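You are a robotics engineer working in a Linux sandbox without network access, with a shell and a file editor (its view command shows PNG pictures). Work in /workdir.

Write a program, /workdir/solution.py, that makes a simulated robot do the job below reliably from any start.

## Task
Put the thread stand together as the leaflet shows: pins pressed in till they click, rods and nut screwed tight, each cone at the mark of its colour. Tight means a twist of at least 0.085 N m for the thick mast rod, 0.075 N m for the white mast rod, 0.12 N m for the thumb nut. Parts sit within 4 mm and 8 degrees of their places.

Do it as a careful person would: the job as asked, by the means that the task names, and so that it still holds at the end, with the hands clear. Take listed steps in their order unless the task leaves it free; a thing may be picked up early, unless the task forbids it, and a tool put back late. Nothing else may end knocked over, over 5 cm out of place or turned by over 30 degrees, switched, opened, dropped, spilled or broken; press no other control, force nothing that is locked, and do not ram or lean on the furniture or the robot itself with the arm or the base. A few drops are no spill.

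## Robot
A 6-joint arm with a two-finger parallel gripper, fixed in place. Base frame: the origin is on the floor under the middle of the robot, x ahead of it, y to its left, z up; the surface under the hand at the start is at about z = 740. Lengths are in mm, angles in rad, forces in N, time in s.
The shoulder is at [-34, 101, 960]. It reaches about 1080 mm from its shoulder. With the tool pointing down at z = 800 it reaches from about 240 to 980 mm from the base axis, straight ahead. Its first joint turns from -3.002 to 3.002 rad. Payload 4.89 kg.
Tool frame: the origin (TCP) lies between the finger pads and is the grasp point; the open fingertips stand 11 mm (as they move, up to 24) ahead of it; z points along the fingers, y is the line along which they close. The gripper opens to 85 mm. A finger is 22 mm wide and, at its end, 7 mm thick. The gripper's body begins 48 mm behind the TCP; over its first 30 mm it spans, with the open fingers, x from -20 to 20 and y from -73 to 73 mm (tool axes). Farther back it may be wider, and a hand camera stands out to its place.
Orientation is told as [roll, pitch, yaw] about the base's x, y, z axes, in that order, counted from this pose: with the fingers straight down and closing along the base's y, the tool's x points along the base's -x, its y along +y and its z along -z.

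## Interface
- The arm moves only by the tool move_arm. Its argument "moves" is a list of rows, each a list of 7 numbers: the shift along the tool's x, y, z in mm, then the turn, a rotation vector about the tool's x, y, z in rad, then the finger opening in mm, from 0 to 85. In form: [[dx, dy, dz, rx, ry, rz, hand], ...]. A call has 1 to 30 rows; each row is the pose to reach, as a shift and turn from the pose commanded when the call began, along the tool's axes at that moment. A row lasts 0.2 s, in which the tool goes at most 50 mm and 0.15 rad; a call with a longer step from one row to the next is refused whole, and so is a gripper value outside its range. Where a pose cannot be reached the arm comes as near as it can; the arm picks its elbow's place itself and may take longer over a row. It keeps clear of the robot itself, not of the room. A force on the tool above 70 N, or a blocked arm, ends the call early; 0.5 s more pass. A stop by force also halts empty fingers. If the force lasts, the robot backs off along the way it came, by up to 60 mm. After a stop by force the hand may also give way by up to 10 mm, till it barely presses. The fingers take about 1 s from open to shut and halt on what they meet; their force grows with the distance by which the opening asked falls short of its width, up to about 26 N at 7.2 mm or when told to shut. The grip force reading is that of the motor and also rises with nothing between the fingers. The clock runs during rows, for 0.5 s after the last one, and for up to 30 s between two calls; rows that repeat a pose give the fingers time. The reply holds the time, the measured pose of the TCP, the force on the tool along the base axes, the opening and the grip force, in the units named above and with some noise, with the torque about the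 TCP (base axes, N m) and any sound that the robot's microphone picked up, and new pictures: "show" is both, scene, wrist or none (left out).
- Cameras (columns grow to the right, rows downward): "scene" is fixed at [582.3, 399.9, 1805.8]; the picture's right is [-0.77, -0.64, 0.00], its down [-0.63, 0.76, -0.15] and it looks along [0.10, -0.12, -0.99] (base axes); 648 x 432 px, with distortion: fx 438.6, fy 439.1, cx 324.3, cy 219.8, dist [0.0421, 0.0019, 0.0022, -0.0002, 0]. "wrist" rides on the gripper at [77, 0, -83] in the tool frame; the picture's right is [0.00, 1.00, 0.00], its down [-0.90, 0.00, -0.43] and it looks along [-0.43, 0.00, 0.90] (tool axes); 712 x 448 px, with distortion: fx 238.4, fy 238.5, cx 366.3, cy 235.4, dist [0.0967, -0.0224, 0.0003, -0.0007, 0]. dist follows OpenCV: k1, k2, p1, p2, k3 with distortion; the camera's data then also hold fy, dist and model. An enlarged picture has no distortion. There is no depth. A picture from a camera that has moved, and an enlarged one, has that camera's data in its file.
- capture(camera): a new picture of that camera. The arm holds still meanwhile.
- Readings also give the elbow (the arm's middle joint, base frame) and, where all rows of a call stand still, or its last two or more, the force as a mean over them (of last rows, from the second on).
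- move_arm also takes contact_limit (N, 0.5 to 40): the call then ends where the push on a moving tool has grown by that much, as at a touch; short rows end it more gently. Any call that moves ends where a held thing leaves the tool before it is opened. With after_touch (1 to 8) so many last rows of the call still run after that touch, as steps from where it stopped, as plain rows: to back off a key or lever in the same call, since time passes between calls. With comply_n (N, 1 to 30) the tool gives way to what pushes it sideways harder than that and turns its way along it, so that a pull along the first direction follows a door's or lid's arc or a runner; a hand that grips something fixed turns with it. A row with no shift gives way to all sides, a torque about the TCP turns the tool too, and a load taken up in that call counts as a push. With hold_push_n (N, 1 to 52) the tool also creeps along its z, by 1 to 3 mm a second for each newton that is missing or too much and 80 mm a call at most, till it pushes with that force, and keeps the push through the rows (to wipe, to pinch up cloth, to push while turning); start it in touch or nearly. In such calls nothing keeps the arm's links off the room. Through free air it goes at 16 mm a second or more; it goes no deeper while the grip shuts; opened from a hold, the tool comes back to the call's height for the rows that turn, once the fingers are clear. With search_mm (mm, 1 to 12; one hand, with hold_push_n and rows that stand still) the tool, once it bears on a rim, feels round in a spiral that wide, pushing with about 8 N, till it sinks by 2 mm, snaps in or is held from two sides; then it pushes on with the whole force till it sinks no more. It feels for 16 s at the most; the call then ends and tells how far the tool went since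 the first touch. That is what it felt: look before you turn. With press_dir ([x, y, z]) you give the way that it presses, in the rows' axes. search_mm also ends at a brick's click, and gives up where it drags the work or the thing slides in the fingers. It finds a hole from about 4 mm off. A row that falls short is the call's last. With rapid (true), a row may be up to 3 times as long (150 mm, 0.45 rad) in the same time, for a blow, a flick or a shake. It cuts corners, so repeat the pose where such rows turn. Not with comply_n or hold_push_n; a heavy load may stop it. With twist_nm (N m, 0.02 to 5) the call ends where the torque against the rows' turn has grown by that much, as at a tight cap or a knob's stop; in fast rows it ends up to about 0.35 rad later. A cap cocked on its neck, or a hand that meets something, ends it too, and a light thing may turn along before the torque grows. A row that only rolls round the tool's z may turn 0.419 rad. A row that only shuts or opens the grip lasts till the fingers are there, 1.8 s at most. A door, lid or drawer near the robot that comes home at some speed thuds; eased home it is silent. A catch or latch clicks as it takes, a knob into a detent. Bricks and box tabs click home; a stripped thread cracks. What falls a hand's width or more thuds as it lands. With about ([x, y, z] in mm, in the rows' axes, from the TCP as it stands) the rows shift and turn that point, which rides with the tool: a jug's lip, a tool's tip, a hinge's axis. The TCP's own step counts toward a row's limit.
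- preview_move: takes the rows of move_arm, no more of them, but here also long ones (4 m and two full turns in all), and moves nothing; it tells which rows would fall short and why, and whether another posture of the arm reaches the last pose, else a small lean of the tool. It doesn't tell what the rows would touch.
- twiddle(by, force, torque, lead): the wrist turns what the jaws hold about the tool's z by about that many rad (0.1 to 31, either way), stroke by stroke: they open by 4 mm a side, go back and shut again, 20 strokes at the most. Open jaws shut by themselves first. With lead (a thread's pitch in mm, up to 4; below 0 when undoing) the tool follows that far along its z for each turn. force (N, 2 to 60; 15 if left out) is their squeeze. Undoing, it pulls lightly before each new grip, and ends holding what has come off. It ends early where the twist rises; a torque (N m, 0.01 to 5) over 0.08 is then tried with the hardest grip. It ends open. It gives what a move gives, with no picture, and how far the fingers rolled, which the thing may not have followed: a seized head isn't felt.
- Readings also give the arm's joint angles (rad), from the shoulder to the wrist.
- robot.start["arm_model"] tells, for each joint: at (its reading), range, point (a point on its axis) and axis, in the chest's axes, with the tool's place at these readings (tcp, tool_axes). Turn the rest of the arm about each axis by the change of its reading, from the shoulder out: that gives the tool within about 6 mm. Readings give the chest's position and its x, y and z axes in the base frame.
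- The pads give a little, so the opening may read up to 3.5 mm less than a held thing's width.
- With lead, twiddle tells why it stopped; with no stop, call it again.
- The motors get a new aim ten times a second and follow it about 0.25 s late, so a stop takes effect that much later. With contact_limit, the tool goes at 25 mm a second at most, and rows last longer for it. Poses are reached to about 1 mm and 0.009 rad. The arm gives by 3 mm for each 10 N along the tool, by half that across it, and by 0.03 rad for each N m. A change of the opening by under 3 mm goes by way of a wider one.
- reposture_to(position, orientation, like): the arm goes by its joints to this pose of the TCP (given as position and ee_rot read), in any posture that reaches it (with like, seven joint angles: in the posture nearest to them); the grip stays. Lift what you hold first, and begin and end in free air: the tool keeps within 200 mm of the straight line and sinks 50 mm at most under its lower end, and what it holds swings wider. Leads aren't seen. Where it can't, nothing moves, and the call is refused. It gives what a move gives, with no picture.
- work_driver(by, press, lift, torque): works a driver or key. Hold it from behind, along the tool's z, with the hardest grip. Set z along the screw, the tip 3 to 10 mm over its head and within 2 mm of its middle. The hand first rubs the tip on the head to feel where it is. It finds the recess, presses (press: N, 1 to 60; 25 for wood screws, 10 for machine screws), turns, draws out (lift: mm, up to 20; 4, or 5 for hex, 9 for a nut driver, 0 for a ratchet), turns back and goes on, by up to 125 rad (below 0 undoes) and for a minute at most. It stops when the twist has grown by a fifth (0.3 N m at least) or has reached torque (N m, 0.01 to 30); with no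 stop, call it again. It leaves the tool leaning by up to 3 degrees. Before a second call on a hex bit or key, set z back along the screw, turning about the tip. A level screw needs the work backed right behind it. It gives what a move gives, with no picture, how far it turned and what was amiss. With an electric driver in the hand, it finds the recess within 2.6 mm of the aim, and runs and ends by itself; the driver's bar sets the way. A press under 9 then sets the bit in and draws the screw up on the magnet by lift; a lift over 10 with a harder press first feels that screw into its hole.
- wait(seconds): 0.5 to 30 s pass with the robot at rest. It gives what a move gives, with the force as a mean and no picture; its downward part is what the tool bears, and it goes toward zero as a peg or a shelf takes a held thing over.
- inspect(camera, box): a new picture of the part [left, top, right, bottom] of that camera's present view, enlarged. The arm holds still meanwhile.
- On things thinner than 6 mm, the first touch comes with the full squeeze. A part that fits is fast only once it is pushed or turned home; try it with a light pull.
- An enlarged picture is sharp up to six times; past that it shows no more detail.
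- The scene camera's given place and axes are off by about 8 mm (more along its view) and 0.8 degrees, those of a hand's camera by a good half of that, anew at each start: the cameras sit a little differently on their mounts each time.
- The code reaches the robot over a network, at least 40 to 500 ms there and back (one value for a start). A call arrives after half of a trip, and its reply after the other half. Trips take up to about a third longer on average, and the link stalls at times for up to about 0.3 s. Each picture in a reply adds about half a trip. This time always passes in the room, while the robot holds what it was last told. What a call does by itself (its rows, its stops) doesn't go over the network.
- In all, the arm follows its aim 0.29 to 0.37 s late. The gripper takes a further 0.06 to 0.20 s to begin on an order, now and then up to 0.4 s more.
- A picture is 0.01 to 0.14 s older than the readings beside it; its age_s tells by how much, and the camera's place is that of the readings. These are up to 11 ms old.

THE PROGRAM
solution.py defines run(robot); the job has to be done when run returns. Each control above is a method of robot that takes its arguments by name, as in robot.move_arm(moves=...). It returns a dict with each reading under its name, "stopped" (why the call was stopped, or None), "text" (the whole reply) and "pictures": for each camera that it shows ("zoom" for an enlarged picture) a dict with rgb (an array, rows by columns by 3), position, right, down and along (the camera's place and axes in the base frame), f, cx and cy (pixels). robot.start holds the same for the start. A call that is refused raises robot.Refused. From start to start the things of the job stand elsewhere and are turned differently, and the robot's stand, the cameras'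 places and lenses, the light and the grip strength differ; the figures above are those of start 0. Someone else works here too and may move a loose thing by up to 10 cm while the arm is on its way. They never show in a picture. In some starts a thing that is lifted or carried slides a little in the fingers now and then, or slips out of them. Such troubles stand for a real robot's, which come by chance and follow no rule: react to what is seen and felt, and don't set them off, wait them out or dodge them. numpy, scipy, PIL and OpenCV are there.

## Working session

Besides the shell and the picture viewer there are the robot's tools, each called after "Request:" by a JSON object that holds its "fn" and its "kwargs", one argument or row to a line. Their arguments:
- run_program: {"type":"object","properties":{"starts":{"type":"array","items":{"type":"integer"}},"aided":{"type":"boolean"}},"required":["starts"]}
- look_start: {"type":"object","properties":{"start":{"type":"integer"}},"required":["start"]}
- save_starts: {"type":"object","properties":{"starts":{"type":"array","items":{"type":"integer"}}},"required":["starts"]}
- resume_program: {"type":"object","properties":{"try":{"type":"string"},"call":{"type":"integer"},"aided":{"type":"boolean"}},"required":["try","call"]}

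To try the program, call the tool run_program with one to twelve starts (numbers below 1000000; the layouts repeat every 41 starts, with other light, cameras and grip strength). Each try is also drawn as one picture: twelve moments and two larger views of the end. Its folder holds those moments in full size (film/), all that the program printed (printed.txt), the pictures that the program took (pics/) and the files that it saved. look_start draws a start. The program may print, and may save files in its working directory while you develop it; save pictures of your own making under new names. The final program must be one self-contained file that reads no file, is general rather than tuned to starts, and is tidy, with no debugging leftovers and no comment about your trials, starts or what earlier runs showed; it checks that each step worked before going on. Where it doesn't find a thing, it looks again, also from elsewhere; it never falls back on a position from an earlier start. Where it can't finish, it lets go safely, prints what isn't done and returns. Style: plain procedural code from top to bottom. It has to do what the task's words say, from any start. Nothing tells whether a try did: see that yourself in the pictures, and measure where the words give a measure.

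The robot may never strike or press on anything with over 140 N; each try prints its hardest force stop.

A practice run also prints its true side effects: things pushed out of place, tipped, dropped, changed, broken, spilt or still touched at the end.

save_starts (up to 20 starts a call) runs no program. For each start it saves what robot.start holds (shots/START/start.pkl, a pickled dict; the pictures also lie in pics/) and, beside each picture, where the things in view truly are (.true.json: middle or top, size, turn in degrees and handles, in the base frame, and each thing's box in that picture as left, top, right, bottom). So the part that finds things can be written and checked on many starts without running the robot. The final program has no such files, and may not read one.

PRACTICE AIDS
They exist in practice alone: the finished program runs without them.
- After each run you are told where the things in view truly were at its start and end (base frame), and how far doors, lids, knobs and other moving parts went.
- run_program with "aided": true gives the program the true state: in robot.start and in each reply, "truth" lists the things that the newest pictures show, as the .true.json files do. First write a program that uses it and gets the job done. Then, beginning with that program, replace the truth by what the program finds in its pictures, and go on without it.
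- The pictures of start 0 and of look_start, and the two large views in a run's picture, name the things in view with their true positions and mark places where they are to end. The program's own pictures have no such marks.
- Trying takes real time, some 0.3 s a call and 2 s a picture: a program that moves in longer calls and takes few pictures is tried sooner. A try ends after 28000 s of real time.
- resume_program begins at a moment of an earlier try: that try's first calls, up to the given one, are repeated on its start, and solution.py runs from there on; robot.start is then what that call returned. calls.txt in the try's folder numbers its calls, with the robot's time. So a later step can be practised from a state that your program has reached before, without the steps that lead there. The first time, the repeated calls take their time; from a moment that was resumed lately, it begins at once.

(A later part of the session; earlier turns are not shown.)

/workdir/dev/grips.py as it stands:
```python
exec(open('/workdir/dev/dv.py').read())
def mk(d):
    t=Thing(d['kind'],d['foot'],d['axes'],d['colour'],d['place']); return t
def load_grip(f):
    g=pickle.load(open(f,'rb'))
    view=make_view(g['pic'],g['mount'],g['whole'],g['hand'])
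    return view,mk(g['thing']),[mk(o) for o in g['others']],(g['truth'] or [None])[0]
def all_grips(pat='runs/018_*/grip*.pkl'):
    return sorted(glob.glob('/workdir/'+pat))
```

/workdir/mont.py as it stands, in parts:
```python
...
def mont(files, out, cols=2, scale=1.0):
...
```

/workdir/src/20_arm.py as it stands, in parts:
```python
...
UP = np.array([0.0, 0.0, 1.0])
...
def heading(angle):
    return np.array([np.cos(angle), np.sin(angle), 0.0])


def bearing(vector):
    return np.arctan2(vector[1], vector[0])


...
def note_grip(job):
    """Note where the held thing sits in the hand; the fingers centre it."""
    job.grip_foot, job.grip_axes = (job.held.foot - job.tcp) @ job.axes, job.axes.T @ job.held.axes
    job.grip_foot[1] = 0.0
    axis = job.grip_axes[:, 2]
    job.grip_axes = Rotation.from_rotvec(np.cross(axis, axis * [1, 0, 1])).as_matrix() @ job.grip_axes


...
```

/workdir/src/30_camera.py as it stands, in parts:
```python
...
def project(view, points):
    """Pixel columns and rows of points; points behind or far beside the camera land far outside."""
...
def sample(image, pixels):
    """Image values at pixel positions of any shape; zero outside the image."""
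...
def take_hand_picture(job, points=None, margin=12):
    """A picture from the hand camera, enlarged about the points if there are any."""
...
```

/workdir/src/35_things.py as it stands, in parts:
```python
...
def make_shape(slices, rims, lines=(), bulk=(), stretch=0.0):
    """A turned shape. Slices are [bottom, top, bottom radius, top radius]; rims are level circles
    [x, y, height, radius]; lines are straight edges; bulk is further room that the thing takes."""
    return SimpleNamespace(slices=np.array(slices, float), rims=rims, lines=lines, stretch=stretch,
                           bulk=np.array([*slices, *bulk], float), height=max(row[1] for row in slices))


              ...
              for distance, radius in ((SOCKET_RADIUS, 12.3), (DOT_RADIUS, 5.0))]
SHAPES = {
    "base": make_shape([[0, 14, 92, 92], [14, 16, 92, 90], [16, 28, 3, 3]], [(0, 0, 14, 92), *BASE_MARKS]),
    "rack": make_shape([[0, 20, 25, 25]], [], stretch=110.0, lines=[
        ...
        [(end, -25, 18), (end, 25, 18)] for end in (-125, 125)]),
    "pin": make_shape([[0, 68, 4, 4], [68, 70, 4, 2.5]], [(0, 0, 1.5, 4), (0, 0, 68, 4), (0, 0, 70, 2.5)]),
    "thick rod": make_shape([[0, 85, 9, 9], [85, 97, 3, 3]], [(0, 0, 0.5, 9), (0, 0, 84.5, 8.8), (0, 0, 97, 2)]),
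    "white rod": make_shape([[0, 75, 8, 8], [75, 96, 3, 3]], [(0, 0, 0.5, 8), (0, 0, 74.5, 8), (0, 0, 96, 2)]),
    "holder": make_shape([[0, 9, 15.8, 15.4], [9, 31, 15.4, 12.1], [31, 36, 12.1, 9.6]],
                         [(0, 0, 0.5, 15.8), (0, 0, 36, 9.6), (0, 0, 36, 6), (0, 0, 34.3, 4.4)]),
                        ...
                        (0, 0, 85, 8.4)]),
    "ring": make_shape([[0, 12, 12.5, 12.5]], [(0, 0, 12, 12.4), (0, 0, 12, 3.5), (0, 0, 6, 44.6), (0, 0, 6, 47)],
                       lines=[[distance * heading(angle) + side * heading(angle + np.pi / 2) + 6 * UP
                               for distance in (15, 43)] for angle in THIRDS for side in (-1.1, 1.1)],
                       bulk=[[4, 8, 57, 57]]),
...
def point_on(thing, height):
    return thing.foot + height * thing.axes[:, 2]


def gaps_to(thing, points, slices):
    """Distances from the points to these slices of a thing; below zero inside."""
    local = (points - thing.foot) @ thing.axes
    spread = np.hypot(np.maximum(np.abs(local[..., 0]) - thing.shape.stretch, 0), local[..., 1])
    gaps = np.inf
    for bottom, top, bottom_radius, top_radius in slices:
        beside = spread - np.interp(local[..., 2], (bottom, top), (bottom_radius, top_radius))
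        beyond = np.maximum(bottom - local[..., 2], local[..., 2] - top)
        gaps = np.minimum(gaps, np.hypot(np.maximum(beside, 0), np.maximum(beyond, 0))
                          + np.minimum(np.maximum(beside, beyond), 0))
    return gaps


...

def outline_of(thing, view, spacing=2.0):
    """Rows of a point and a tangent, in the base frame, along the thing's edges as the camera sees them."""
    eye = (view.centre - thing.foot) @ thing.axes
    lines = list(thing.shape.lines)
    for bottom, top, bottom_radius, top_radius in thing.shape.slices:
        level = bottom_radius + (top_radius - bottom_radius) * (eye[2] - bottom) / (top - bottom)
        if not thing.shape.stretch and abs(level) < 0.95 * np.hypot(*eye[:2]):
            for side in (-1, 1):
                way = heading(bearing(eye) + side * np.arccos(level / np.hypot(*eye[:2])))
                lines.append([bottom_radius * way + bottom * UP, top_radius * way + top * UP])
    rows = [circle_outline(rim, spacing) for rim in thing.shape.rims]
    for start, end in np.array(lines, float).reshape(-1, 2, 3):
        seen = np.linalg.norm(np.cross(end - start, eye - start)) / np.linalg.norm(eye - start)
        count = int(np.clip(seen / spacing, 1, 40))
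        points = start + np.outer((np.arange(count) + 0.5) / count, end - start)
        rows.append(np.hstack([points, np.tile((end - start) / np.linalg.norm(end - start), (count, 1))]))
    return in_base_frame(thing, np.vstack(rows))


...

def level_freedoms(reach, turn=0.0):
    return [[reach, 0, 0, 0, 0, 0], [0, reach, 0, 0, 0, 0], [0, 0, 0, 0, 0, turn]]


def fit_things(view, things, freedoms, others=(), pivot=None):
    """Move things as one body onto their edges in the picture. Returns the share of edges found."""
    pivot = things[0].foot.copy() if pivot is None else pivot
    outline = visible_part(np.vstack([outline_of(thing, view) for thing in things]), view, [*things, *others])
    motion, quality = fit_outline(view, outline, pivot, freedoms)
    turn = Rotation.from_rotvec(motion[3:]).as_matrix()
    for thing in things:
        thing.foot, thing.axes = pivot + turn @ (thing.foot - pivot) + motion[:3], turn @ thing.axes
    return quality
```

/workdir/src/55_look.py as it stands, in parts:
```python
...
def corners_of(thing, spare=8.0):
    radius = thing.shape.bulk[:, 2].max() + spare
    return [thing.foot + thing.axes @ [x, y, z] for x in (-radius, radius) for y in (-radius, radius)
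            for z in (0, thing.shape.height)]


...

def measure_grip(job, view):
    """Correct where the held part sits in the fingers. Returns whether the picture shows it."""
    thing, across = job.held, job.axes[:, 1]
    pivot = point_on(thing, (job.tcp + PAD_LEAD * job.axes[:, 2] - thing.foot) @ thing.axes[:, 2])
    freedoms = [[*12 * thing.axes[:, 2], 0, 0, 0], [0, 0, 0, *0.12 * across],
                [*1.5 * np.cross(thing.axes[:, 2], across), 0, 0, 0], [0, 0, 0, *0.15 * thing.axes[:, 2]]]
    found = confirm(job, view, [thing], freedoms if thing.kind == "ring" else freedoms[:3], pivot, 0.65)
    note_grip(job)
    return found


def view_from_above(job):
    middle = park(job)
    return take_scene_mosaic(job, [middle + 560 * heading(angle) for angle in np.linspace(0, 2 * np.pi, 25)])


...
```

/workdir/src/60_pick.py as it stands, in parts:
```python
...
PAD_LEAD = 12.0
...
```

View /workdir/tmp/a.png

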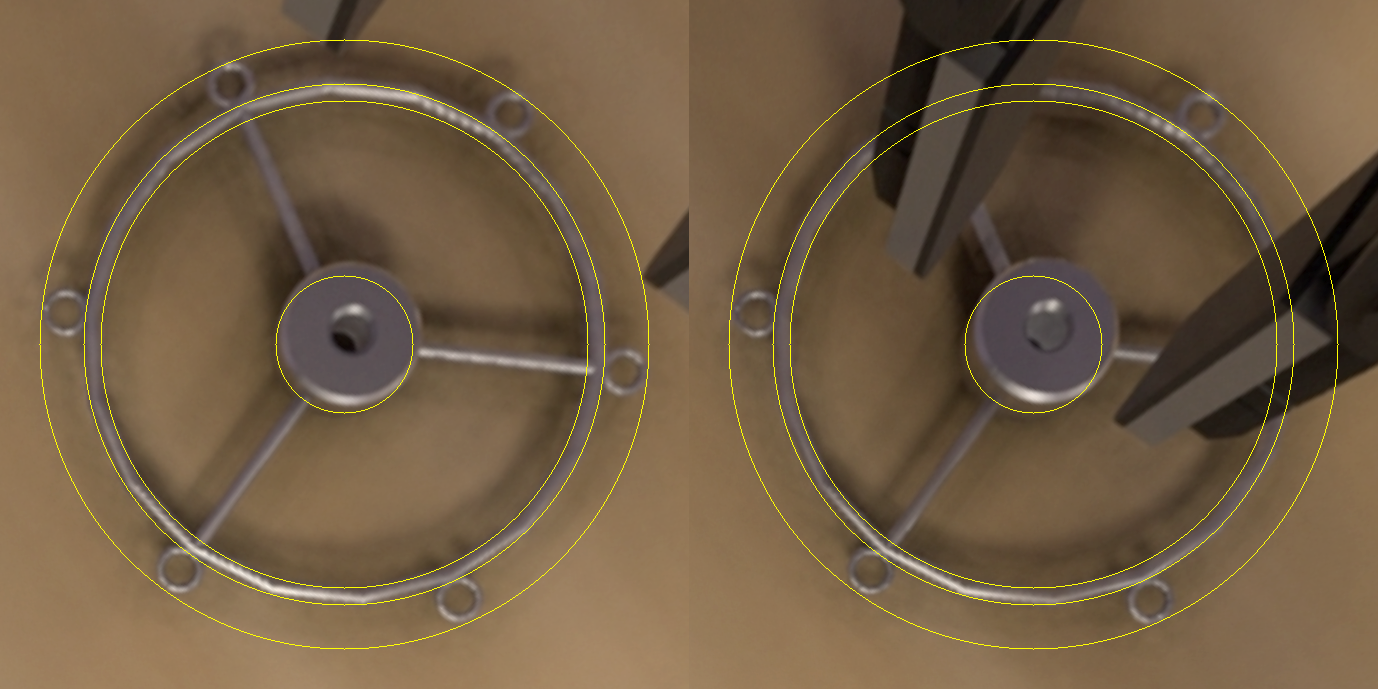

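```bash
cd /workdir && python3 - <<'EOF'
import re
p='src/35_things.py'; s=open(p).read()
s=s.replace('''    "ring": make_shape([[0, 12, 12.5, 12.5]], [(0, 0, 12, 12.4), (0, 0, 12, 3.5), (0, 0, 6, 44.6), (0, 0, 6, 47)],
''','''    "ring": make_shape([[0, 12, 12.5, 12.5]],
                       [(0, 0, 12, 12.2), (0, 0, 12, 3.5), (0, 0, 6, 44.4), (0, 0, 6, 47), *RING_EYES],
''')
s=s.replace('''SHAPES = {
''','''RING_EYES = [(*(50.7 * heading(angle))[:2], 6, 4.1) for angle in np.arange(6) * np.pi / 3]
SHAPES = {
''')
s=s.replace('''def outline_of(thing, view, spacing=2.0):''','''def outline_of(thing, view, spacing=2.0, sides=True):''')
s=s.replace('''        if not thing.shape.stretch and abs(level)''','''        if sides and not thing.shape.stretch and abs(level)''')
s=s.replace('''def fit_things(view, things, freedoms, others=(), pivot=None):''','''def fit_things(view, things, freedoms, others=(), pivot=None, **detail):''')
s=s.replace('''outline_of(thing, view) for thing in things]), view, [*things, *others])''','''outline_of(thing, view, **detail) for thing in things]),
                           view, [*things, *others])''')
open(p,'w').write(s)
EOF
cat > dev/t_g3.py <<'EOF'
exec(open('/workdir/dev/grips.py').read())
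import collections
rng=np.random.default_rng(0)
def fit_held(view,thing,tcp,axes,others):
    along,across=thing.axes[:,2],axes[:,1]; ahead=np.cross(along,across)
    pivot=point_on(thing,(tcp+PAD_LEAD*axes[:,2]-thing.foot)@along)
    def shift(v): return [*v,0,0,0]
    def turn(v): return [0,0,0,*v]
    spin=[turn(0.25*along)] if thing.kind=='ring' else []
    out=[]
    for passes in ([[shift(3*ahead),turn(0.03*across),shift(0.5*across)]],
                   [[shift(20*along),turn(0.2*across),shift(0.5*across)],[shift(3*along),shift(3*ahead),turn(0.05*across),shift(0.5*across)]],
                   [[shift(20*along),shift(8*ahead),shift(0.5*across)],[shift(3*along),turn(0.1*across),shift(3*ahead),shift(0.5*across)]]):
        t=copy(thing)
        for fr in passes+[[*spin,shift(1*ahead),shift(0.5*across)]]*len(spin):
            q=fit_things(view,[t],fr,others,pivot,spacing=1.0,sides=False)
        out.append((q,t))
    return out
res=collections.defaultdict(list)
for f in all_grips():
    v,t0,o,tr=load_grip(f)
    if tr is None or len(res[t0.kind])>=24: continue
    tcp,axes,_=v.hand
    true_mid=np.array(tr['centre'])
    for k in range(2):
        t=copy(t0)
        if k:
            t.foot=t.foot+(true_mid-point_on(t,t.shape.height/2))@axes*[1,0,1]@axes.T
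            piv=tcp+12*axes[:,2]; R=Rotation.from_rotvec(rng.uniform(-.1,.1)*axes[:,1]).as_matrix()
            t.foot=piv+R@(t.foot-piv)+axes@[rng.uniform(-3,3),0,rng.uniform(-14,0)]; t.axes=R@t.axes
        out=fit_held(v,t,tcp,axes,o)
        s=' | '.join(f"q{q:.2f} {((true_mid-point_on(r,r.shape.height/2))@axes)[[0,2]].round(1)} l{np.degrees(np.arcsin(r.axes[:,2]@axes[:,0])):4.1f}" for q,r in out)
        res[t0.kind].append(f"{f[-18:-4]} {k} tilt{tr['tilt']} {s}"+(f" yaw {np.degrees(bearing(out[0][1].axes[:,0]))%120:.0f}/{tr['yaw']%120}" if t.kind=='ring' else ''))
for k in sys.argv[1:]:
    print(k); print('\n'.join(res[k][:16] if k!='pin' else res[k]))
EOF
time python3 dev/t_g3.py pin "thick rod" "white rod"
```

```text
pin
start1/grip027 0 tilt0 q0.81 [-1.1  0.1] l 0.5 | q0.80 [-0.7 -0.4] l 0.3 | q0.80 [-0.3 -0.9] l 0.1
start1/grip027 1 tilt0 q0.65 [0.4 1.5] l 5.3 | q0.80 [-1.3  0.4] l 0.6 | q0.71 [-8.2 10. ] l 4.7
start1/grip033 0 tilt0 q0.77 [ 0.5 -0.3] l 0.3 | q0.71 [0.  2.7] l-1.4 | q0.79 [ 1. -1.] l 0.1
start1/grip033 1 tilt0 q0.46 [-2.7  6.4] l-0.2 | q0.54 [-1.9  5.4] l-0.3 | q0.65 [-0.4  3.2] l-1.1
start1/grip035 0 tilt2 q0.81 [0.  0.5] l-1.2 | q0.75 [-1.  7.] l-5.1 | q0.69 [2.  2.9] l-7.1
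start1/grip035 1 tilt2 q0.55 [-5.1 14.2] l-5.8 | q0.62 [-5.4  0.7] l-19.7 | q0.74 [-0.1  5.7] l-5.7
start1/grip037 0 tilt1 q0.77 [0.6 0.2] l-0.4 | q0.51 [-0.5  3.8] l-1.4 | q0.82 [ 4.7 -0.4] l-7.4
start1/grip037 1 tilt1 q0.78 [1.5 3.9] l-5.1 | q0.73 [2.2 3. ] l-5.8 | q0.83 [ 4.4 -0.1] l-7.3
start1/grip043 0 tilt0 q0.80 [0.1 0.3] l 0.3 | q0.80 [0.  0.4] l 0.3 | q0.80 [ 0.7 -0.5] l-0.0
start1/grip043 1 tilt0 q0.78 [-4.2  6.3] l 3.1 | q0.80 [-0.9  1.8] l 0.9 | q0.84 [-4.7  6.9] l 3.2
start1/grip045 0 tilt0 q0.80 [ 0.2 -0.3] l 0.1 | q0.77 [ 0.2 -0.2] l 0.1 | q0.80 [ 0.4 -0.5] l-0.0
start1/grip045 1 tilt0 q0.31 [ 0.9 13.6] l 1.9 | q0.63 [1.2 1. ] l-2.8 | q0.82 [-2.7  3.8] l 2.0
start2/grip025 0 tilt0 q0.61 [-0.2 -0.1] l-0.3 | q0.64 [-0.6  6.1] l-3.2 | q0.74 [-6.1 13.2] l 0.8
start2/grip025 1 tilt0 q0.58 [0.2 4.6] l-3.1 | q0.69 [0.4 4.7] l-3.9 | q0.69 [-4.9 11.6] l 0.1
start2/grip030 0 tilt0 q0.80 [1.  0.3] l 0.6 | q0.80 [0.9 0.5] l 0.7 | q0.78 [ 1.6 -0.5] l 0.3
start2/grip030 1 tilt0 q0.81 [-4.6  8.7] l 3.9 | q0.82 [-1.1  3.4] l 1.8 | q0.80 [-3.   6.3] l 3.0
start2/grip032 0 tilt1 q0.77 [0.7 0.4] l 1.5 | q0.76 [0.9 0.2] l 1.5 | q0.77 [ 2.2 -1.7] l 0.8
start2/grip032 1 tilt1 q0.72 [0.4 1.1] l 2.1 | q0.74 [-0.1  1.6] l 2.0 | q0.70 [-7.1 12.9] l 5.2
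start2/grip037 0 tilt0 q0.75 [1.2 0.7] l 0.4 | q0.82 [1. 1.] l 0.6 | q0.80 [ 1.9 -0.2] l 0.1
start2/grip037 1 tilt0 q0.75 [-3.2  7. ] l 2.8 | q0.77 [-1.5  4.6] l 2.0 | q0.82 [1. 1.] l 0.6
start2/grip039 0 tilt0 q0.81 [1.  0.5] l 1.0 | q0.82 [1.1 0.4] l 1.0 | q0.82 [ 1.8 -0.6] l 0.6
start2/grip039 1 tilt0 q0.82 [1.3 0.1] l 0.9 | q0.78 [-0.1  2. ] l 1.7 | q0.82 [0.7 1. ] l 1.3
start3/grip022 0 tilt0 q0.63 [-0.2 -0.4] l 0.2 | q0.84 [-0.3 -0.5] l 0.5 | q0.84 [ 0.1 -1.1] l 0.2
start3/grip022 1 tilt0 q0.44 [-5.8 12. ] l-1.1 | q0.60 [-2.8  5.5] l-0.5 | q0.83 [ 1.6 -3.1] l-0.6
thick rod
start1/grip020 0 tilt0 q0.77 [ 0.5 -0.1] l-0.1 | q0.85 [-0.1  0.5] l 0.4 | q0.87 [0.3 0. ] l 0.2
start1/grip020 1 tilt0 q0.49 [-2.4 13.5] l-3.5 | q0.94 [ 2.7 -2.7] l-1.5 | q0.93 [ 3. -3.] l-1.7
start2/grip017 0 tilt0 q0.84 [0.6 0.6] l 0.1 | q0.85 [-0.2  1.6] l 0.5 | q0.85 [-0.1  1.5] l 0.5
start2/grip017 1 tilt0 q0.52 [-1.1 13.4] l-4.3 | q0.87 [-0.1  1.5] l 0.5 | q0.92 [ 3.1 -2.2] l-1.6
start2/grip018 0 tilt0 q0.82 [0.3 0. ] l-0.0 | q0.84 [-0.2  0.7] l 0.3 | q0.84 [-0.2  0.7] l 0.3
start2/grip018 1 tilt0 q0.27 [-0.9 12.7] l 0.7 | q0.90 [ 2.7 -2.6] l-1.6 | q0.85 [-0.4  1. ] l 0.4
start3/grip016 0 tilt0 q0.81 [-0.4 -0.5] l 0.3 | q0.85 [-0.5 -0.3] l 0.4 | q0.86 [-0.7 -0.1] l 0.5
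start3/grip016 1 tilt0 q0.52 [1.  6.1] l-5.5 | q0.86 [-0.7 -0.2] l 0.5 | q0.91 [ 2.7 -3.6] l-1.8
start4/grip019 0 tilt0 q0.93 [-0.4 -0.3] l 0.5 | q0.89 [-0.3 -0.3] l 0.4 | q0.94 [ 2.  -2.6] l-1.2
start4/grip019 1 tilt0 q0.16 [ 1.2 12.9] l 4.6 | q0.95 [ 2.3 -2.9] l-1.4 | q0.71 [-4.6  6.1] l 2.1
start4/grip020 0 tilt0 q0.90 [ 1.2 -0.2] l-0.5 | q0.91 [0.9 0.2] l-0.3 | q0.99 [ 2.9 -1.8] l-1.8
start4/grip020 1 tilt0 q0.71 [-1.7  4.2] l 0.5 | q0.99 [ 2.9 -1.9] l-1.8 | q0.99 [ 3.2 -2.1] l-1.9
white rod
start2/grip081 0 tilt3 q0.48 [-0.1 12.3] l-2.2 | q0.86 [ 4.1 -4.4] l 0.8 | q0.84 [ 4.8 -5.4] l 0.4
start2/grip081 1 tilt3 q0.50 [4.7 3.7] l-4.1 | q0.86 [ 3.8 -4. ] l 1.0 | q0.54 [ 3.  10.7] l-5.5
start2/grip083 0 tilt0 q0.53 [-1.1 12.8] l-3.2 | q0.88 [ 4.1 -4. ] l-1.9 | q0.87 [ 3.7 -3.4] l-1.7
start2/grip083 1 tilt0 q0.57 [-2.  13.9] l-2.8 | q0.65 [-4.5  7.3] l 3.5 | q0.54 [-0.9 12.6] l-3.5
start2/grip084 0 tilt0 q0.57 [-1.4 12.5] l-3.4 | q0.85 [ 3.8 -4. ] l-2.1 | q0.85 [ 3.3 -3.3] l-1.9
start2/grip084 1 tilt0 q0.81 [0.3 0.5] l-0.1 | q0.77 [-0.4  1.6] l 0.4 | q0.83 [ 4.7 -5.4] l-2.7
start2/grip086 0 tilt0 q0.54 [-1.4 12.5] l-2.9 | q0.87 [ 3.9 -3.8] l-2.0 | q0.83 [ 3.4 -3. ] l-1.7
start2/grip086 1 tilt0 q0.60 [-0.6  1.5] l 1.4 | q0.71 [-0.9  2.6] l 1.1 | q0.61 [-5.3  8.3] l 3.9
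start2/grip088 0 tilt0 q0.57 [-1.3 12.8] l-3.2 | q0.87 [ 4.3 -4.4] l-2.1 | q0.77 [ 1.1 -0.1] l-0.1
start2/grip088 1 tilt0 q0.49 [ 0.3 10.9] l-4.5 | q0.80 [0.5 0.7] l 0.3 | q0.87 [ 5.1 -5.5] l-2.6
real	0m17.473s
user	0m27.560s
sys	0m0.916s
```

```bash
cd /workdir && cat > dev/t_g4.py <<'EOF'
exec(open('/workdir/dev/grips.py').read())
import collections
by=collections.defaultdict(list)
for f in all_grips():
    v,t,o,tr=load_grip(f); by[t.kind].append(f)
ims=[]
for k,h,idx in (('pin',70,(0,4,9,14)),('thick rod',85,(0,1,3,4)),('thick rod',97,(0,1,3,4)),('white rod',75,(1,2)),('white rod',96,(1,2))):
  for i in idx:
    v,t,o,tr=load_grip(by[k][i]); tcp,ax,_=v.hand
    if k=='white rod': t.foot+=np.array(tr['centre'])-point_on(t,t.shape.height/2)
    half=6 if h in(70,96,97) else 12
    c=point_on(t,h); ticks=np.linspace(-half,half,340)
    P=c+ticks[None,:,None]*ax[:,1]-ticks[:,None,None]*ax[:,0]
    im=sample(v.rgb[...,::-1].copy(),project(v,P)); im=np.clip((im/255.)**0.6*340,0,255).astype(np.uint8)
    for x in range(-half,half+1):
        u=int((x+half)/2/half*339); cv2.line(im,(u,166),(u,174 if x%2 else 182),(0,255,255),1)
    ims.append(im)
mont(ims,'tmp/a.png',4)
EOF
python3 dev/t_g4.py
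```

```text
(no output)
```

View /workdir/tmp/a.png

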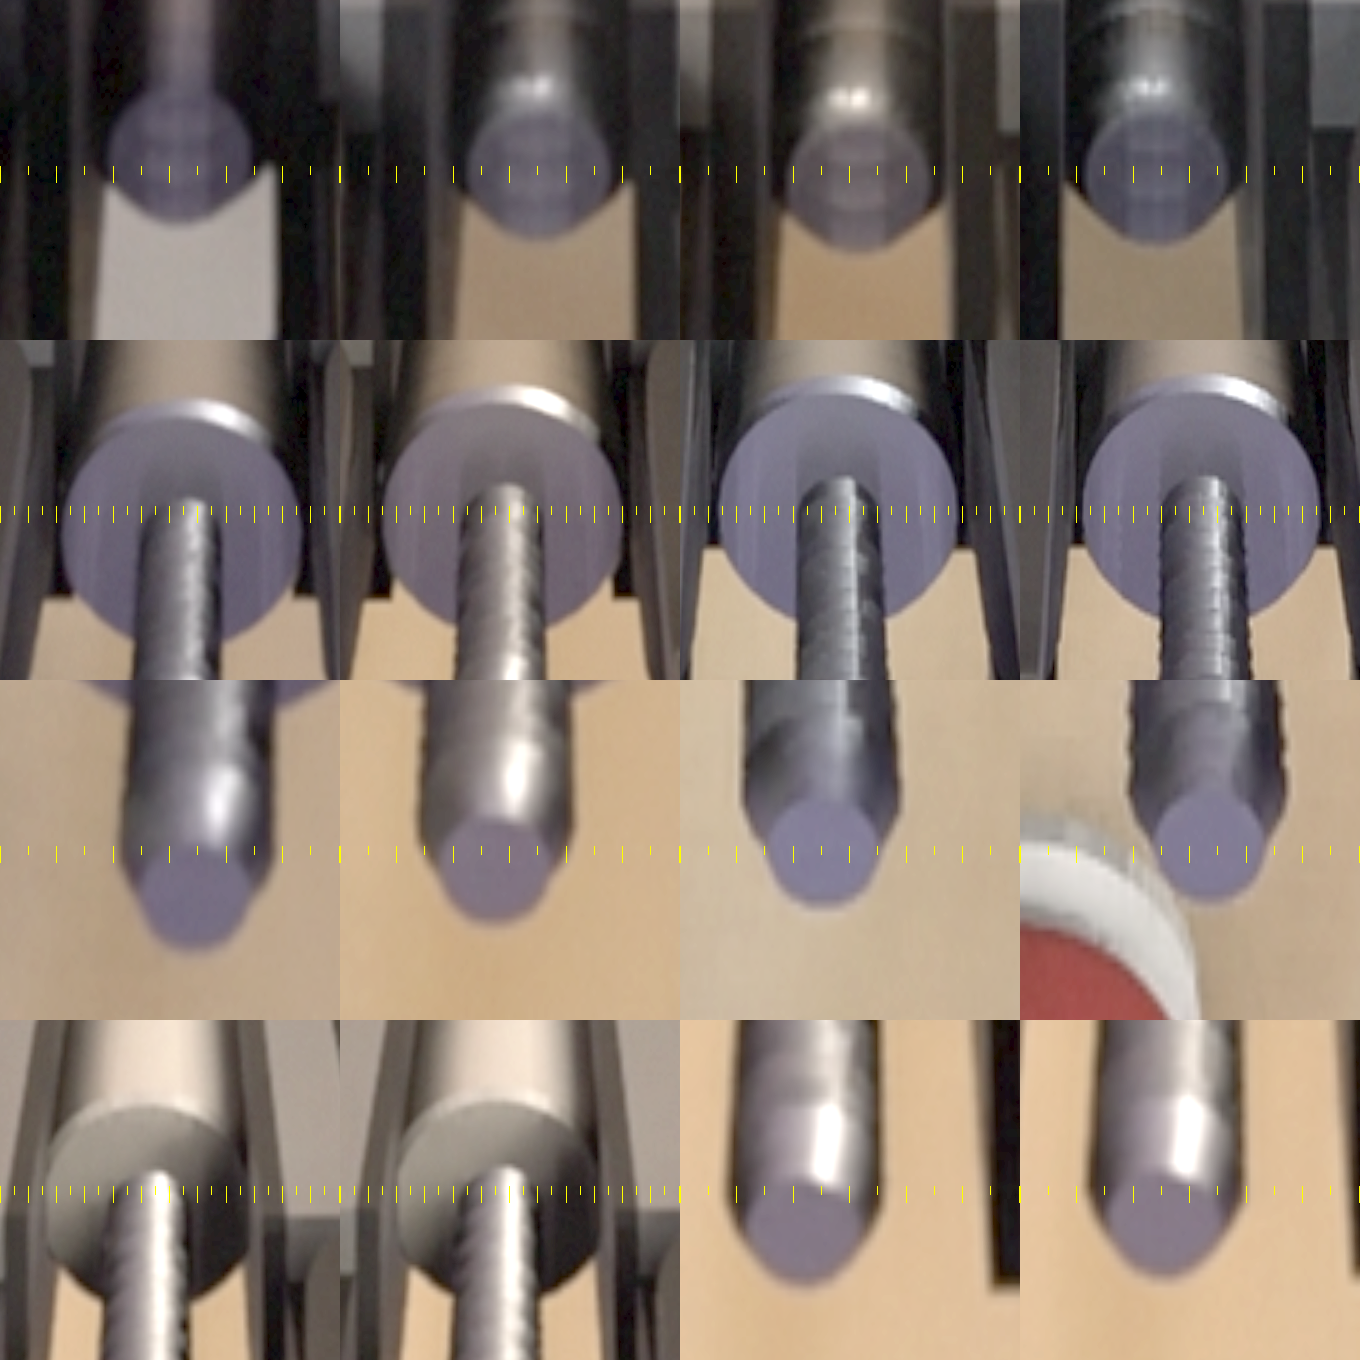

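```bash
cd /workdir && python3 - <<'EOF'
p='src/35_things.py'; s=open(p).read()
a=s.index('    "pin": make_shape'); b=s.index('    "holder": make_shape')
s=s[:a]+'''    "pin": make_shape([[0, 67, 4, 4], [67, 70, 4, 2.5]], [(0, 0, 1.5, 4), (0, 0, 70, 2.5)]),
    "thick rod": make_shape([[0, 84.6, 9, 9], [84.6, 97, 2.9, 2.9]],
                            [(0, 0, 0.6, 9), (0, 0, 85, 8.4), (0, 0, 97, 1.95)]),
    "white rod": make_shape([[0, 74.6, 8, 8], [74.6, 96, 2.9, 2.9]],
                            [(0, 0, 0.6, 8), (0, 0, 75, 7.4), (0, 0, 96, 1.95)]),
'''+s[b:]
open(p,'w').write(s)
EOF
sed -i 's/print(k); print(.*/print(k); print("\\n".join(res[k][:10]))/' dev/t_g3.py; python3 dev/t_g3.py "thick rod" "white rod" holder cone ring
```

```text
thick rod
start1/grip020 0 tilt0 q0.93 [ 0.4 -0.1] l-0.1 | q0.84 [-1.4  1.8] l 1.2 | q0.93 [ 1.  -0.7] l-0.3
start1/grip020 1 tilt0 q0.35 [ 0.5 13.4] l-2.4 | q0.93 [ 1.  -0.8] l-0.4 | q0.93 [ 1.4 -1.3] l-0.6
start2/grip017 0 tilt0 q0.89 [0.6 0.6] l-0.1 | q0.90 [0.7 0.5] l-0.2 | q0.89 [0.8 0.4] l-0.2
start2/grip017 1 tilt0 q0.49 [-1.6 13.5] l-3.6 | q0.89 [0.8 0.5] l-0.1 | q0.67 [ 6.  -5.6] l-3.7
start2/grip018 0 tilt0 q0.88 [0.4 0. ] l-0.2 | q0.88 [ 0.6 -0.2] l-0.3 | q0.88 [ 0.6 -0.3] l-0.3
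start2/grip018 1 tilt0 q0.24 [ 0.3 12.7] l-0.6 | q0.89 [ 0.8 -0.5] l-0.4 | q0.87 [ 0.5 -0.1] l-0.2
start3/grip016 0 tilt0 q0.98 [-0.3 -0.5] l 0.1 | q0.96 [ 0.  -0.9] l-0.1 | q0.96 [ 0.1 -0.9] l-0.1
start3/grip016 1 tilt0 q0.52 [0.9 6.1] l-5.5 | q0.96 [ 0.  -0.9] l-0.1 | q0.74 [ 4.8 -5.7] l-3.4
start4/grip019 0 tilt0 q0.99 [-0.4 -0.3] l 0.3 | q1.00 [ 0.  -0.7] l 0.1 | q0.99 [ 0.1 -0.7] l 0.1
start4/grip019 1 tilt0 q0.19 [-0.  12.8] l 5.5 | q0.96 [ 0.4 -1.1] l-0.1 | q0.99 [-0.1 -0.5] l 0.2
white rod
start2/grip081 0 tilt3 q0.49 [-0.  12.3] l-2.3 | q0.88 [ 1.7 -1.1] l 2.2 | q0.83 [ 2.2 -1.9] l 1.9
start2/grip081 1 tilt3 q0.52 [3.8 3.8] l-3.1 | q0.89 [ 1.5 -0.8] l 2.3 | q0.52 [ 1.6 12.2] l-4.6
start2/grip083 0 tilt0 q0.50 [-1.1 12.8] l-3.3 | q0.90 [ 1.7 -0.7] l-0.4 | q0.90 [ 1.3 -0.2] l-0.2
start2/grip083 1 tilt0 q0.52 [-2.  13.9] l-2.9 | q0.77 [-2.9  5.5] l 2.4 | q0.57 [ 1.1 12.2] l-6.0
start2/grip084 0 tilt0 q0.49 [-1.3 12.5] l-3.6 | q0.86 [ 1.4 -0.8] l-0.6 | q0.90 [ 0.8 -0. ] l-0.3
start2/grip084 1 tilt0 q0.87 [0.4 0.5] l-0.2 | q0.90 [0.2 0.9] l 0.0 | q0.57 [-1.2 14.1] l-4.7
start2/grip086 0 tilt0 q0.47 [-0.6 12.5] l-4.1 | q0.88 [ 1.6 -0.6] l-0.5 | q0.89 [1.1 0. ] l-0.2
start2/grip086 1 tilt0 q0.64 [-0.8  1.5] l 1.6 | q0.79 [-2.1  4.3] l 1.8 | q0.79 [-3.4  6.2] l 2.6
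start2/grip088 0 tilt0 q0.36 [ 2.8 12.8] l-2.3 | q0.89 [ 1.9 -1.2] l-0.7 | q0.88 [ 1.5 -0.5] l-0.4
start2/grip088 1 tilt0 q0.48 [ 0.5 10.9] l-4.8 | q0.89 [1.1 0.1] l-0.1 | q0.87 [ 2.6 -2.2] l-1.1
holder
start1/grip051 0 tilt0 q0.86 [-0.   0.6] l 0.7 | q0.92 [ 1.3 -1.3] l-0.4 | q0.91 [ 1.3 -1.3] l-0.5
start1/grip051 1 tilt0 q0.63 [-2.2  4.8] l 2.7 | q0.92 [ 1.2 -1.2] l-0.4 | q0.94 [ 1.2 -1.1] l-0.3
start1/grip052 0 tilt1 q0.95 [ 1.6 -2.3] l-0.7 | q0.95 [ 1.3 -1.8] l-0.3 | q0.95 [ 1.3 -1.8] l-0.3
start1/grip052 1 tilt1 q0.92 [-0.   0.1] l 0.7 | q0.95 [ 1.2 -1.7] l-0.2 | q0.95 [ 1.3 -1.8] l-0.3
start1/grip053 0 tilt1 q0.94 [ 2.4 -2.9] l-0.6 | q0.94 [ 1.8 -2. ] l 0.0 | q0.94 [ 1.8 -2. ] l 0.0
start1/grip053 1 tilt1 q0.45 [-1.4  5. ] l-2.9 | q0.94 [ 1.7 -1.9] l-0.0 | q0.94 [ 1.9 -2.2] l-0.1
start1/grip055 0 tilt2 q0.90 [ 1.9 -2.9] l-0.4 | q0.91 [ 1.2 -1.8] l 0.3 | q0.91 [ 1.1 -1.8] l 0.4
start1/grip055 1 tilt2 q0.31 [-0.3 12.2] l-4.8 | q0.90 [ 1.  -1.7] l 0.4 | q0.91 [ 1.2 -1.9] l 0.3
start1/grip057 0 tilt1 q0.91 [ 1.9 -2.4] l-0.1 | q0.90 [ 1.4 -1.6] l 0.4 | q0.91 [ 1.4 -1.6] l 0.4
start1/grip057 1 tilt1 q0.37 [-3.4  9.9] l-5.5 | q0.91 [ 1.3 -1.5] l 0.5 | q0.90 [ 1.4 -1.6] l 0.4
cone
start2/grip066 0 tilt0 q0.82 [-0.9  0.9] l-25.5 | q0.94 [-0.4 -0.1] l-26.4 | q0.94 [-0.4 -0.1] l-26.4
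start2/grip066 1 tilt0 q0.43 [0.5 3.3] l-31.3 | q0.94 [-0.4 -0. ] l-26.3 | q0.94 [-0.4 -0.1] l-26.4
start2/grip071 0 tilt0 q0.95 [ 0.5 -0.6] l-0.2 | q0.95 [ 0.4 -0.4] l-0.1 | q0.95 [ 0.4 -0.4] l-0.1
start2/grip071 1 tilt0 q0.61 [-1.1  3. ] l 1.1 | q0.95 [ 0.4 -0.4] l-0.1 | q0.95 [ 0.4 -0.4] l-0.1
start2/grip076 0 tilt0 q0.95 [ 0.8 -0.3] l-0.2 | q0.96 [0.6 0. ] l-0.1 | q0.96 [0.6 0. ] l-0.1
start2/grip076 1 tilt0 q0.61 [-1.4  4. ] l 1.3 | q0.96 [ 0.6 -0. ] l-0.2 | q0.96 [0.6 0. ] l-0.1
start3/grip069 0 tilt0 q0.97 [-0.6 -0. ] l 0.2 | q0.97 [-0.6  0.1] l 0.3 | q0.97 [-0.6  0.1] l 0.3
start3/grip069 1 tilt0 q0.31 [-5.7 13.3] l 0.9 | q0.97 [-0.6  0.1] l 0.3 | q0.97 [-0.6  0.1] l 0.3
start3/grip074 0 tilt1 q0.51 [-1.9  2.7] l-39.2 | q0.76 [-1.6  1. ] l-39.1 | q0.75 [-1.1  0.2] l-42.5
start3/grip074 1 tilt1 q0.48 [-1.6  4.4] l-45.6 | q0.75 [-1.5  0.8] l-40.0 | q0.73 [-1. -0.] l-42.9
ring
start2/grip097 0 tilt0 q0.59 [0.6 0.9] l-1.5 | q0.54 [-0.9  1.7] l-3.8 | q0.62 [ 0.6 -1. ] l-2.1 yaw 89/90.0
start2/grip097 1 tilt0 q0.33 [-2.5  9.8] l-4.1 | q0.44 [-2.2  2.1] l-9.0 | q0.63 [ 0.6 -0.2] l-3.3 yaw 84/90.0
start2/grip098 0 tilt0 q0.56 [0.8 0.3] l-1.1 | q0.54 [-1.4  2.1] l-4.6 | q0.65 [ 0.9 -1.3] l-2.3 yaw 89/89.0
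start2/grip098 1 tilt0 q0.57 [-0.1  0.9] l-1.4 | q0.65 [ 0.5 -1.2] l-1.7 | q0.66 [ 0.7 -1.2] l-0.8 yaw 89/89.0
start2/grip099 0 tilt0 q0.57 [-0.7  0.9] l 1.0 | q0.66 [ 0.  -0.6] l 1.8 | q0.67 [-0.1 -0.6] l 0.7 yaw 89/89.0
start2/grip099 1 tilt0 q0.36 [-0.9  6.2] l 3.3 | q0.64 [ 0.2 -1. ] l 1.8 | q0.66 [ 0.1 -0.7] l 2.1 yaw 91/89.0
start2/grip100 0 tilt0 q0.56 [1.  0.7] l-1.4 | q0.52 [-0.9  2.5] l-4.3 | q0.52 [ 3.3 -3.3] l 3.1 yaw 90/90.0
start2/grip100 1 tilt0 q0.33 [-1.7 14.4] l 5.2 | q0.62 [ 1.3 -0.8] l-2.2 | q0.66 [ 1.7 -1.6] l 2.7 yaw 88/90.0
start2/grip101 0 tilt0 q0.57 [-0.1  0.3] l-2.0 | q0.66 [-0.  -0.7] l-1.5 | q0.65 [ 0.1 -0.9] l-1.0 yaw 89/90.0
start2/grip101 1 tilt0 q0.55 [-0.4  0.6] l-3.7 | q0.68 [ 0.4 -1.1] l 1.8 | q0.65 [ 0.3 -0.4] l-3.2 yaw 89/90.0
```

```bash
cd /workdir && python3 - <<'EOF'
p='src/35_things.py'; s=open(p).read()
s=s.replace('''def level_freedoms(reach, turn=0.0):
    return [[reach, 0, 0, 0, 0, 0], [0, reach, 0, 0, 0, 0], [0, 0, 0, 0, 0, turn]]
''','''def shift_by(vector):
    return [*vector, 0, 0, 0]


def turn_by(vector):
    return [0, 0, 0, *vector]


def level_freedoms(reach, turn=0.0):
    return [shift_by((reach, 0, 0)), shift_by((0, reach, 0)), turn_by(turn * UP)]


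def lean_freedoms(angle):
    return [turn_by((angle, 0, 0)), turn_by((0, angle, 0))]
''')
s=s.replace('''def gaps_to(thing''','''def middle_of(thing):
    return point_on(thing, thing.shape.height / 2)


def height_span(thing):
    """The heights of a thing's lowest and highest points."""
    centres = thing.foot[2] + thing.shape.bulk[:, :2] * thing.axes[2, 2]
    rises = thing.shape.bulk[:, 2:] * np.hypot(*thing.axes[:2, 2])
    return (centres - rises).min(), (centres + rises).max()


def gaps_to(thing''',1)
open(p,'w').write(s)

p='src/55_look.py'; s=open(p).read()
a=s.index('def measure_grip'); b=s.index('def view_from_above')
s=s[:a]+'''def fit_held(view, thing, slide):
    """The held part as it fits the picture after about such a slide, and how well; changes count against it."""
    tcp, axes, _ = view.hand
    along, across = thing.axes[:, 2], axes[:, 1]
    ahead = np.cross(along, across)
    height = (tcp + PAD_LEAD * axes[:, 2] - thing.foot) @ along
    pivot, trial = point_on(thing, height), copy(thing)
    trial.foot = thing.foot - (slide or 0) * along
    size = 1.0 if slide is None else 2.5
    passes = [[shift_by(3 * size * ahead), turn_by(0.06 * size * across), shift_by(0.5 * across)]]
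    if slide is not None:
        passes.append([shift_by(3 * along), shift_by(3 * ahead), turn_by(0.05 * across), shift_by(0.5 * across)])
    if thing.kind == "ring":
        passes.append([turn_by(0.3 * along), shift_by(ahead), shift_by(0.5 * across)])
    for freedoms in passes:
        quality = fit_things(view, [trial], freedoms, (), pivot, spacing=1.0, sides=False)
    moved = np.abs((point_on(trial, height) - pivot) @ np.column_stack([along, ahead]))
    change = moved @ [0.004, 0.012] + 0.6 * abs(trial.axes[:, 2] @ ahead) + 0.05 * (slide is not None)
    return quality - change, trial


def measure_grip(job):
    """Correct where the held part sits in the fingers. Returns whether the picture shows it."""
    view = take_hand_picture(job, corners_of(job.held))
    fits = [fit_held(view, job.held, slide) for slide in (None, -10, -5, 0, 5, 10, 15, 20, 25)]
    quality, seen = max(fits, key=lambda fit: fit[0])
    if quality > 0.4:
        job.held.foot, job.held.axes = seen.foot, seen.axes
        note_grip(job)
    return quality > 0.4


'''+s[b:]
open(p,'w').write(s)
EOF
cat > dev/t_g3.py <<'EOF'
exec(open('/workdir/dev/grips.py').read())
import collections
rng=np.random.default_rng(0)
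res=collections.defaultdict(list)
for f in all_grips(sys.argv[1] if len(sys.argv)>1 else 'runs/018_*/grip*.pkl'):
    v,t0,o,tr=load_grip(f)
    if tr is None or len(res[t0.kind,0])>=12: continue
    tcp,axes,_=v.hand
    true_mid=np.array(tr['centre'])
    for k in range(2):
        t=copy(t0)
        if k:
            t.foot=t.foot+(true_mid-point_on(t,t.shape.height/2))@axes*[1,0,1]@axes.T
            piv=tcp+12*axes[:,2]; R=Rotation.from_rotvec(rng.uniform(-.08,.08)*axes[:,1]).as_matrix()
            t.foot=piv+R@(t.foot-piv)+axes@[rng.uniform(-3,3),0,rng.uniform(-14,-3)]; t.axes=R@t.axes
        q,r=max([fit_held(v,t,s) for s in (None,-10,-5,0,5,10,15,20,25)],key=lambda x:x[0])
        e=(true_mid-middle_of(r))@axes
        res[t0.kind,k].append(f"{q:.2f}({e[0]:.1f},{e[2]:.1f},{np.degrees(np.arccos(min(1,r.axes[2,2])))-tr['tilt']:.0f})")
for k in res: print(k,' '.join(res[k]))
EOF
time python3 dev/t_g3.py
```

```text
('thick rod', 0) 0.91(0.4,-0.1,0) 0.88(0.6,0.6,0) 0.87(0.4,0.0,0) 0.98(-0.3,-0.5,0) 0.98(-0.4,-0.3,0) 0.95(1.1,-0.2,0)
('thick rod', 1) 0.81(1.1,-0.9,0) 0.76(1.0,0.1,0) 0.75(0.8,-0.5,0) 0.83(0.3,-1.1,0) 0.81(0.2,-0.8,0) 0.90(0.9,0.1,0)
('pin', 0) 0.92(-1.1,0.1,1) 0.86(0.5,-0.3,0) 0.85(-0.3,0.5,-1) 0.64(4.0,0.4,6) 0.93(0.0,0.3,0) 0.84(0.3,-0.4,0) 0.84(0.3,-0.1,0) 0.91(1.0,0.3,1) 0.80(0.7,0.4,0) 0.92(1.2,0.7,1) 0.90(1.0,0.5,1) 0.89(0.1,-1.1,0)
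('pin', 1) 0.84(-3.7,3.9,2) 0.68(-0.4,2.9,1) 0.69(1.4,3.6,5) 0.75(-0.4,6.2,3) 0.80(-5.2,7.6,3) 0.76(-1.8,2.6,1) 0.74(-0.6,1.2,1) 0.76(1.3,-0.1,1) 0.81(-1.5,3.7,1) 0.82(-4.2,8.5,4) 0.89(-0.7,3.1,1) 0.79(1.6,-3.1,1)
('holder', 0) 0.89(1.0,-0.8,0) 0.94(1.6,-2.3,-1) 0.92(2.4,-2.9,-1) 0.89(1.9,-2.9,-1) 0.90(1.9,-2.4,-0) 0.87(1.9,-2.7,-1) 0.93(1.1,-3.1,-1) 0.89(2.1,-3.0,-1) 0.86(0.6,-1.8,-0) 0.90(1.3,-2.5,-1) 0.91(1.4,-1.6,0) 0.96(1.9,-2.4,-1)
('holder', 1) 0.81(1.2,-1.1,0) 0.85(1.3,-1.8,-0) 0.75(1.6,-1.7,0) 0.76(0.9,-1.5,-0) 0.76(1.0,-1.0,0) 0.78(1.0,-1.5,0) 0.84(0.1,-1.8,-0) 0.77(1.3,-1.9,-0) 0.82(0.5,-1.6,-0) 0.80(0.7,-1.7,-0) 0.74(1.1,-1.1,0) 0.82(1.4,-1.7,-0)
('cone', 0) 0.87(-0.4,-0.1,0) 0.95(0.5,-0.6,0) 0.95(0.8,-0.3,0) 0.96(-0.5,-0.0,0) 0.45(-2.0,2.8,3)
('cone', 1) 0.80(-0.4,-0.1,0) 0.87(0.4,-0.4,0) 0.85(0.6,0.0,0) 0.84(-0.6,-0.0,0) 0.62(-0.9,-0.2,-0)
('white rod', 0) 0.75(0.9,0.0,-0) 0.77(1.0,0.3,1) 0.78(0.6,0.4,1) 0.78(0.9,0.4,1) 0.77(1.0,0.1,0)
('white rod', 1) 0.74(1.1,-0.2,-1) 0.69(0.8,0.7,1) 0.76(0.4,0.7,1) 0.73(1.4,-0.3,1) 0.73(1.3,-0.3,0)
('ring', 0) 0.54(0.5,0.9,2) 0.53(1.0,-1.6,2) 0.52(-0.6,0.9,1) 0.53(0.9,0.7,1) 0.53(-0.1,0.3,2) 0.56(0.5,-1.0,1) 0.47(-0.1,-0.2,3) 0.52(0.4,0.6,1) 0.54(-0.8,0.6,2) 0.51(0.5,-0.8,3) 0.54(-0.1,0.4,0) 0.57(-0.5,0.6,0)
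('ring', 1) 0.43(0.1,-0.2,3) 0.56(0.5,-1.2,1) 0.55(0.1,-0.8,2) 0.55(1.2,-0.9,2) 0.56(0.3,-0.4,3) 0.54(0.8,-1.3,2) 0.60(0.2,-1.0,2) 0.36(-0.9,1.3,4) 0.46(-0.2,-0.7,2) 0.49(0.5,-0.8,3) 0.54(0.5,-0.5,3) 0.53(0.6,-1.0,2)
real	0m23.503s
user	0m27.814s
sys	0m0.974s
```

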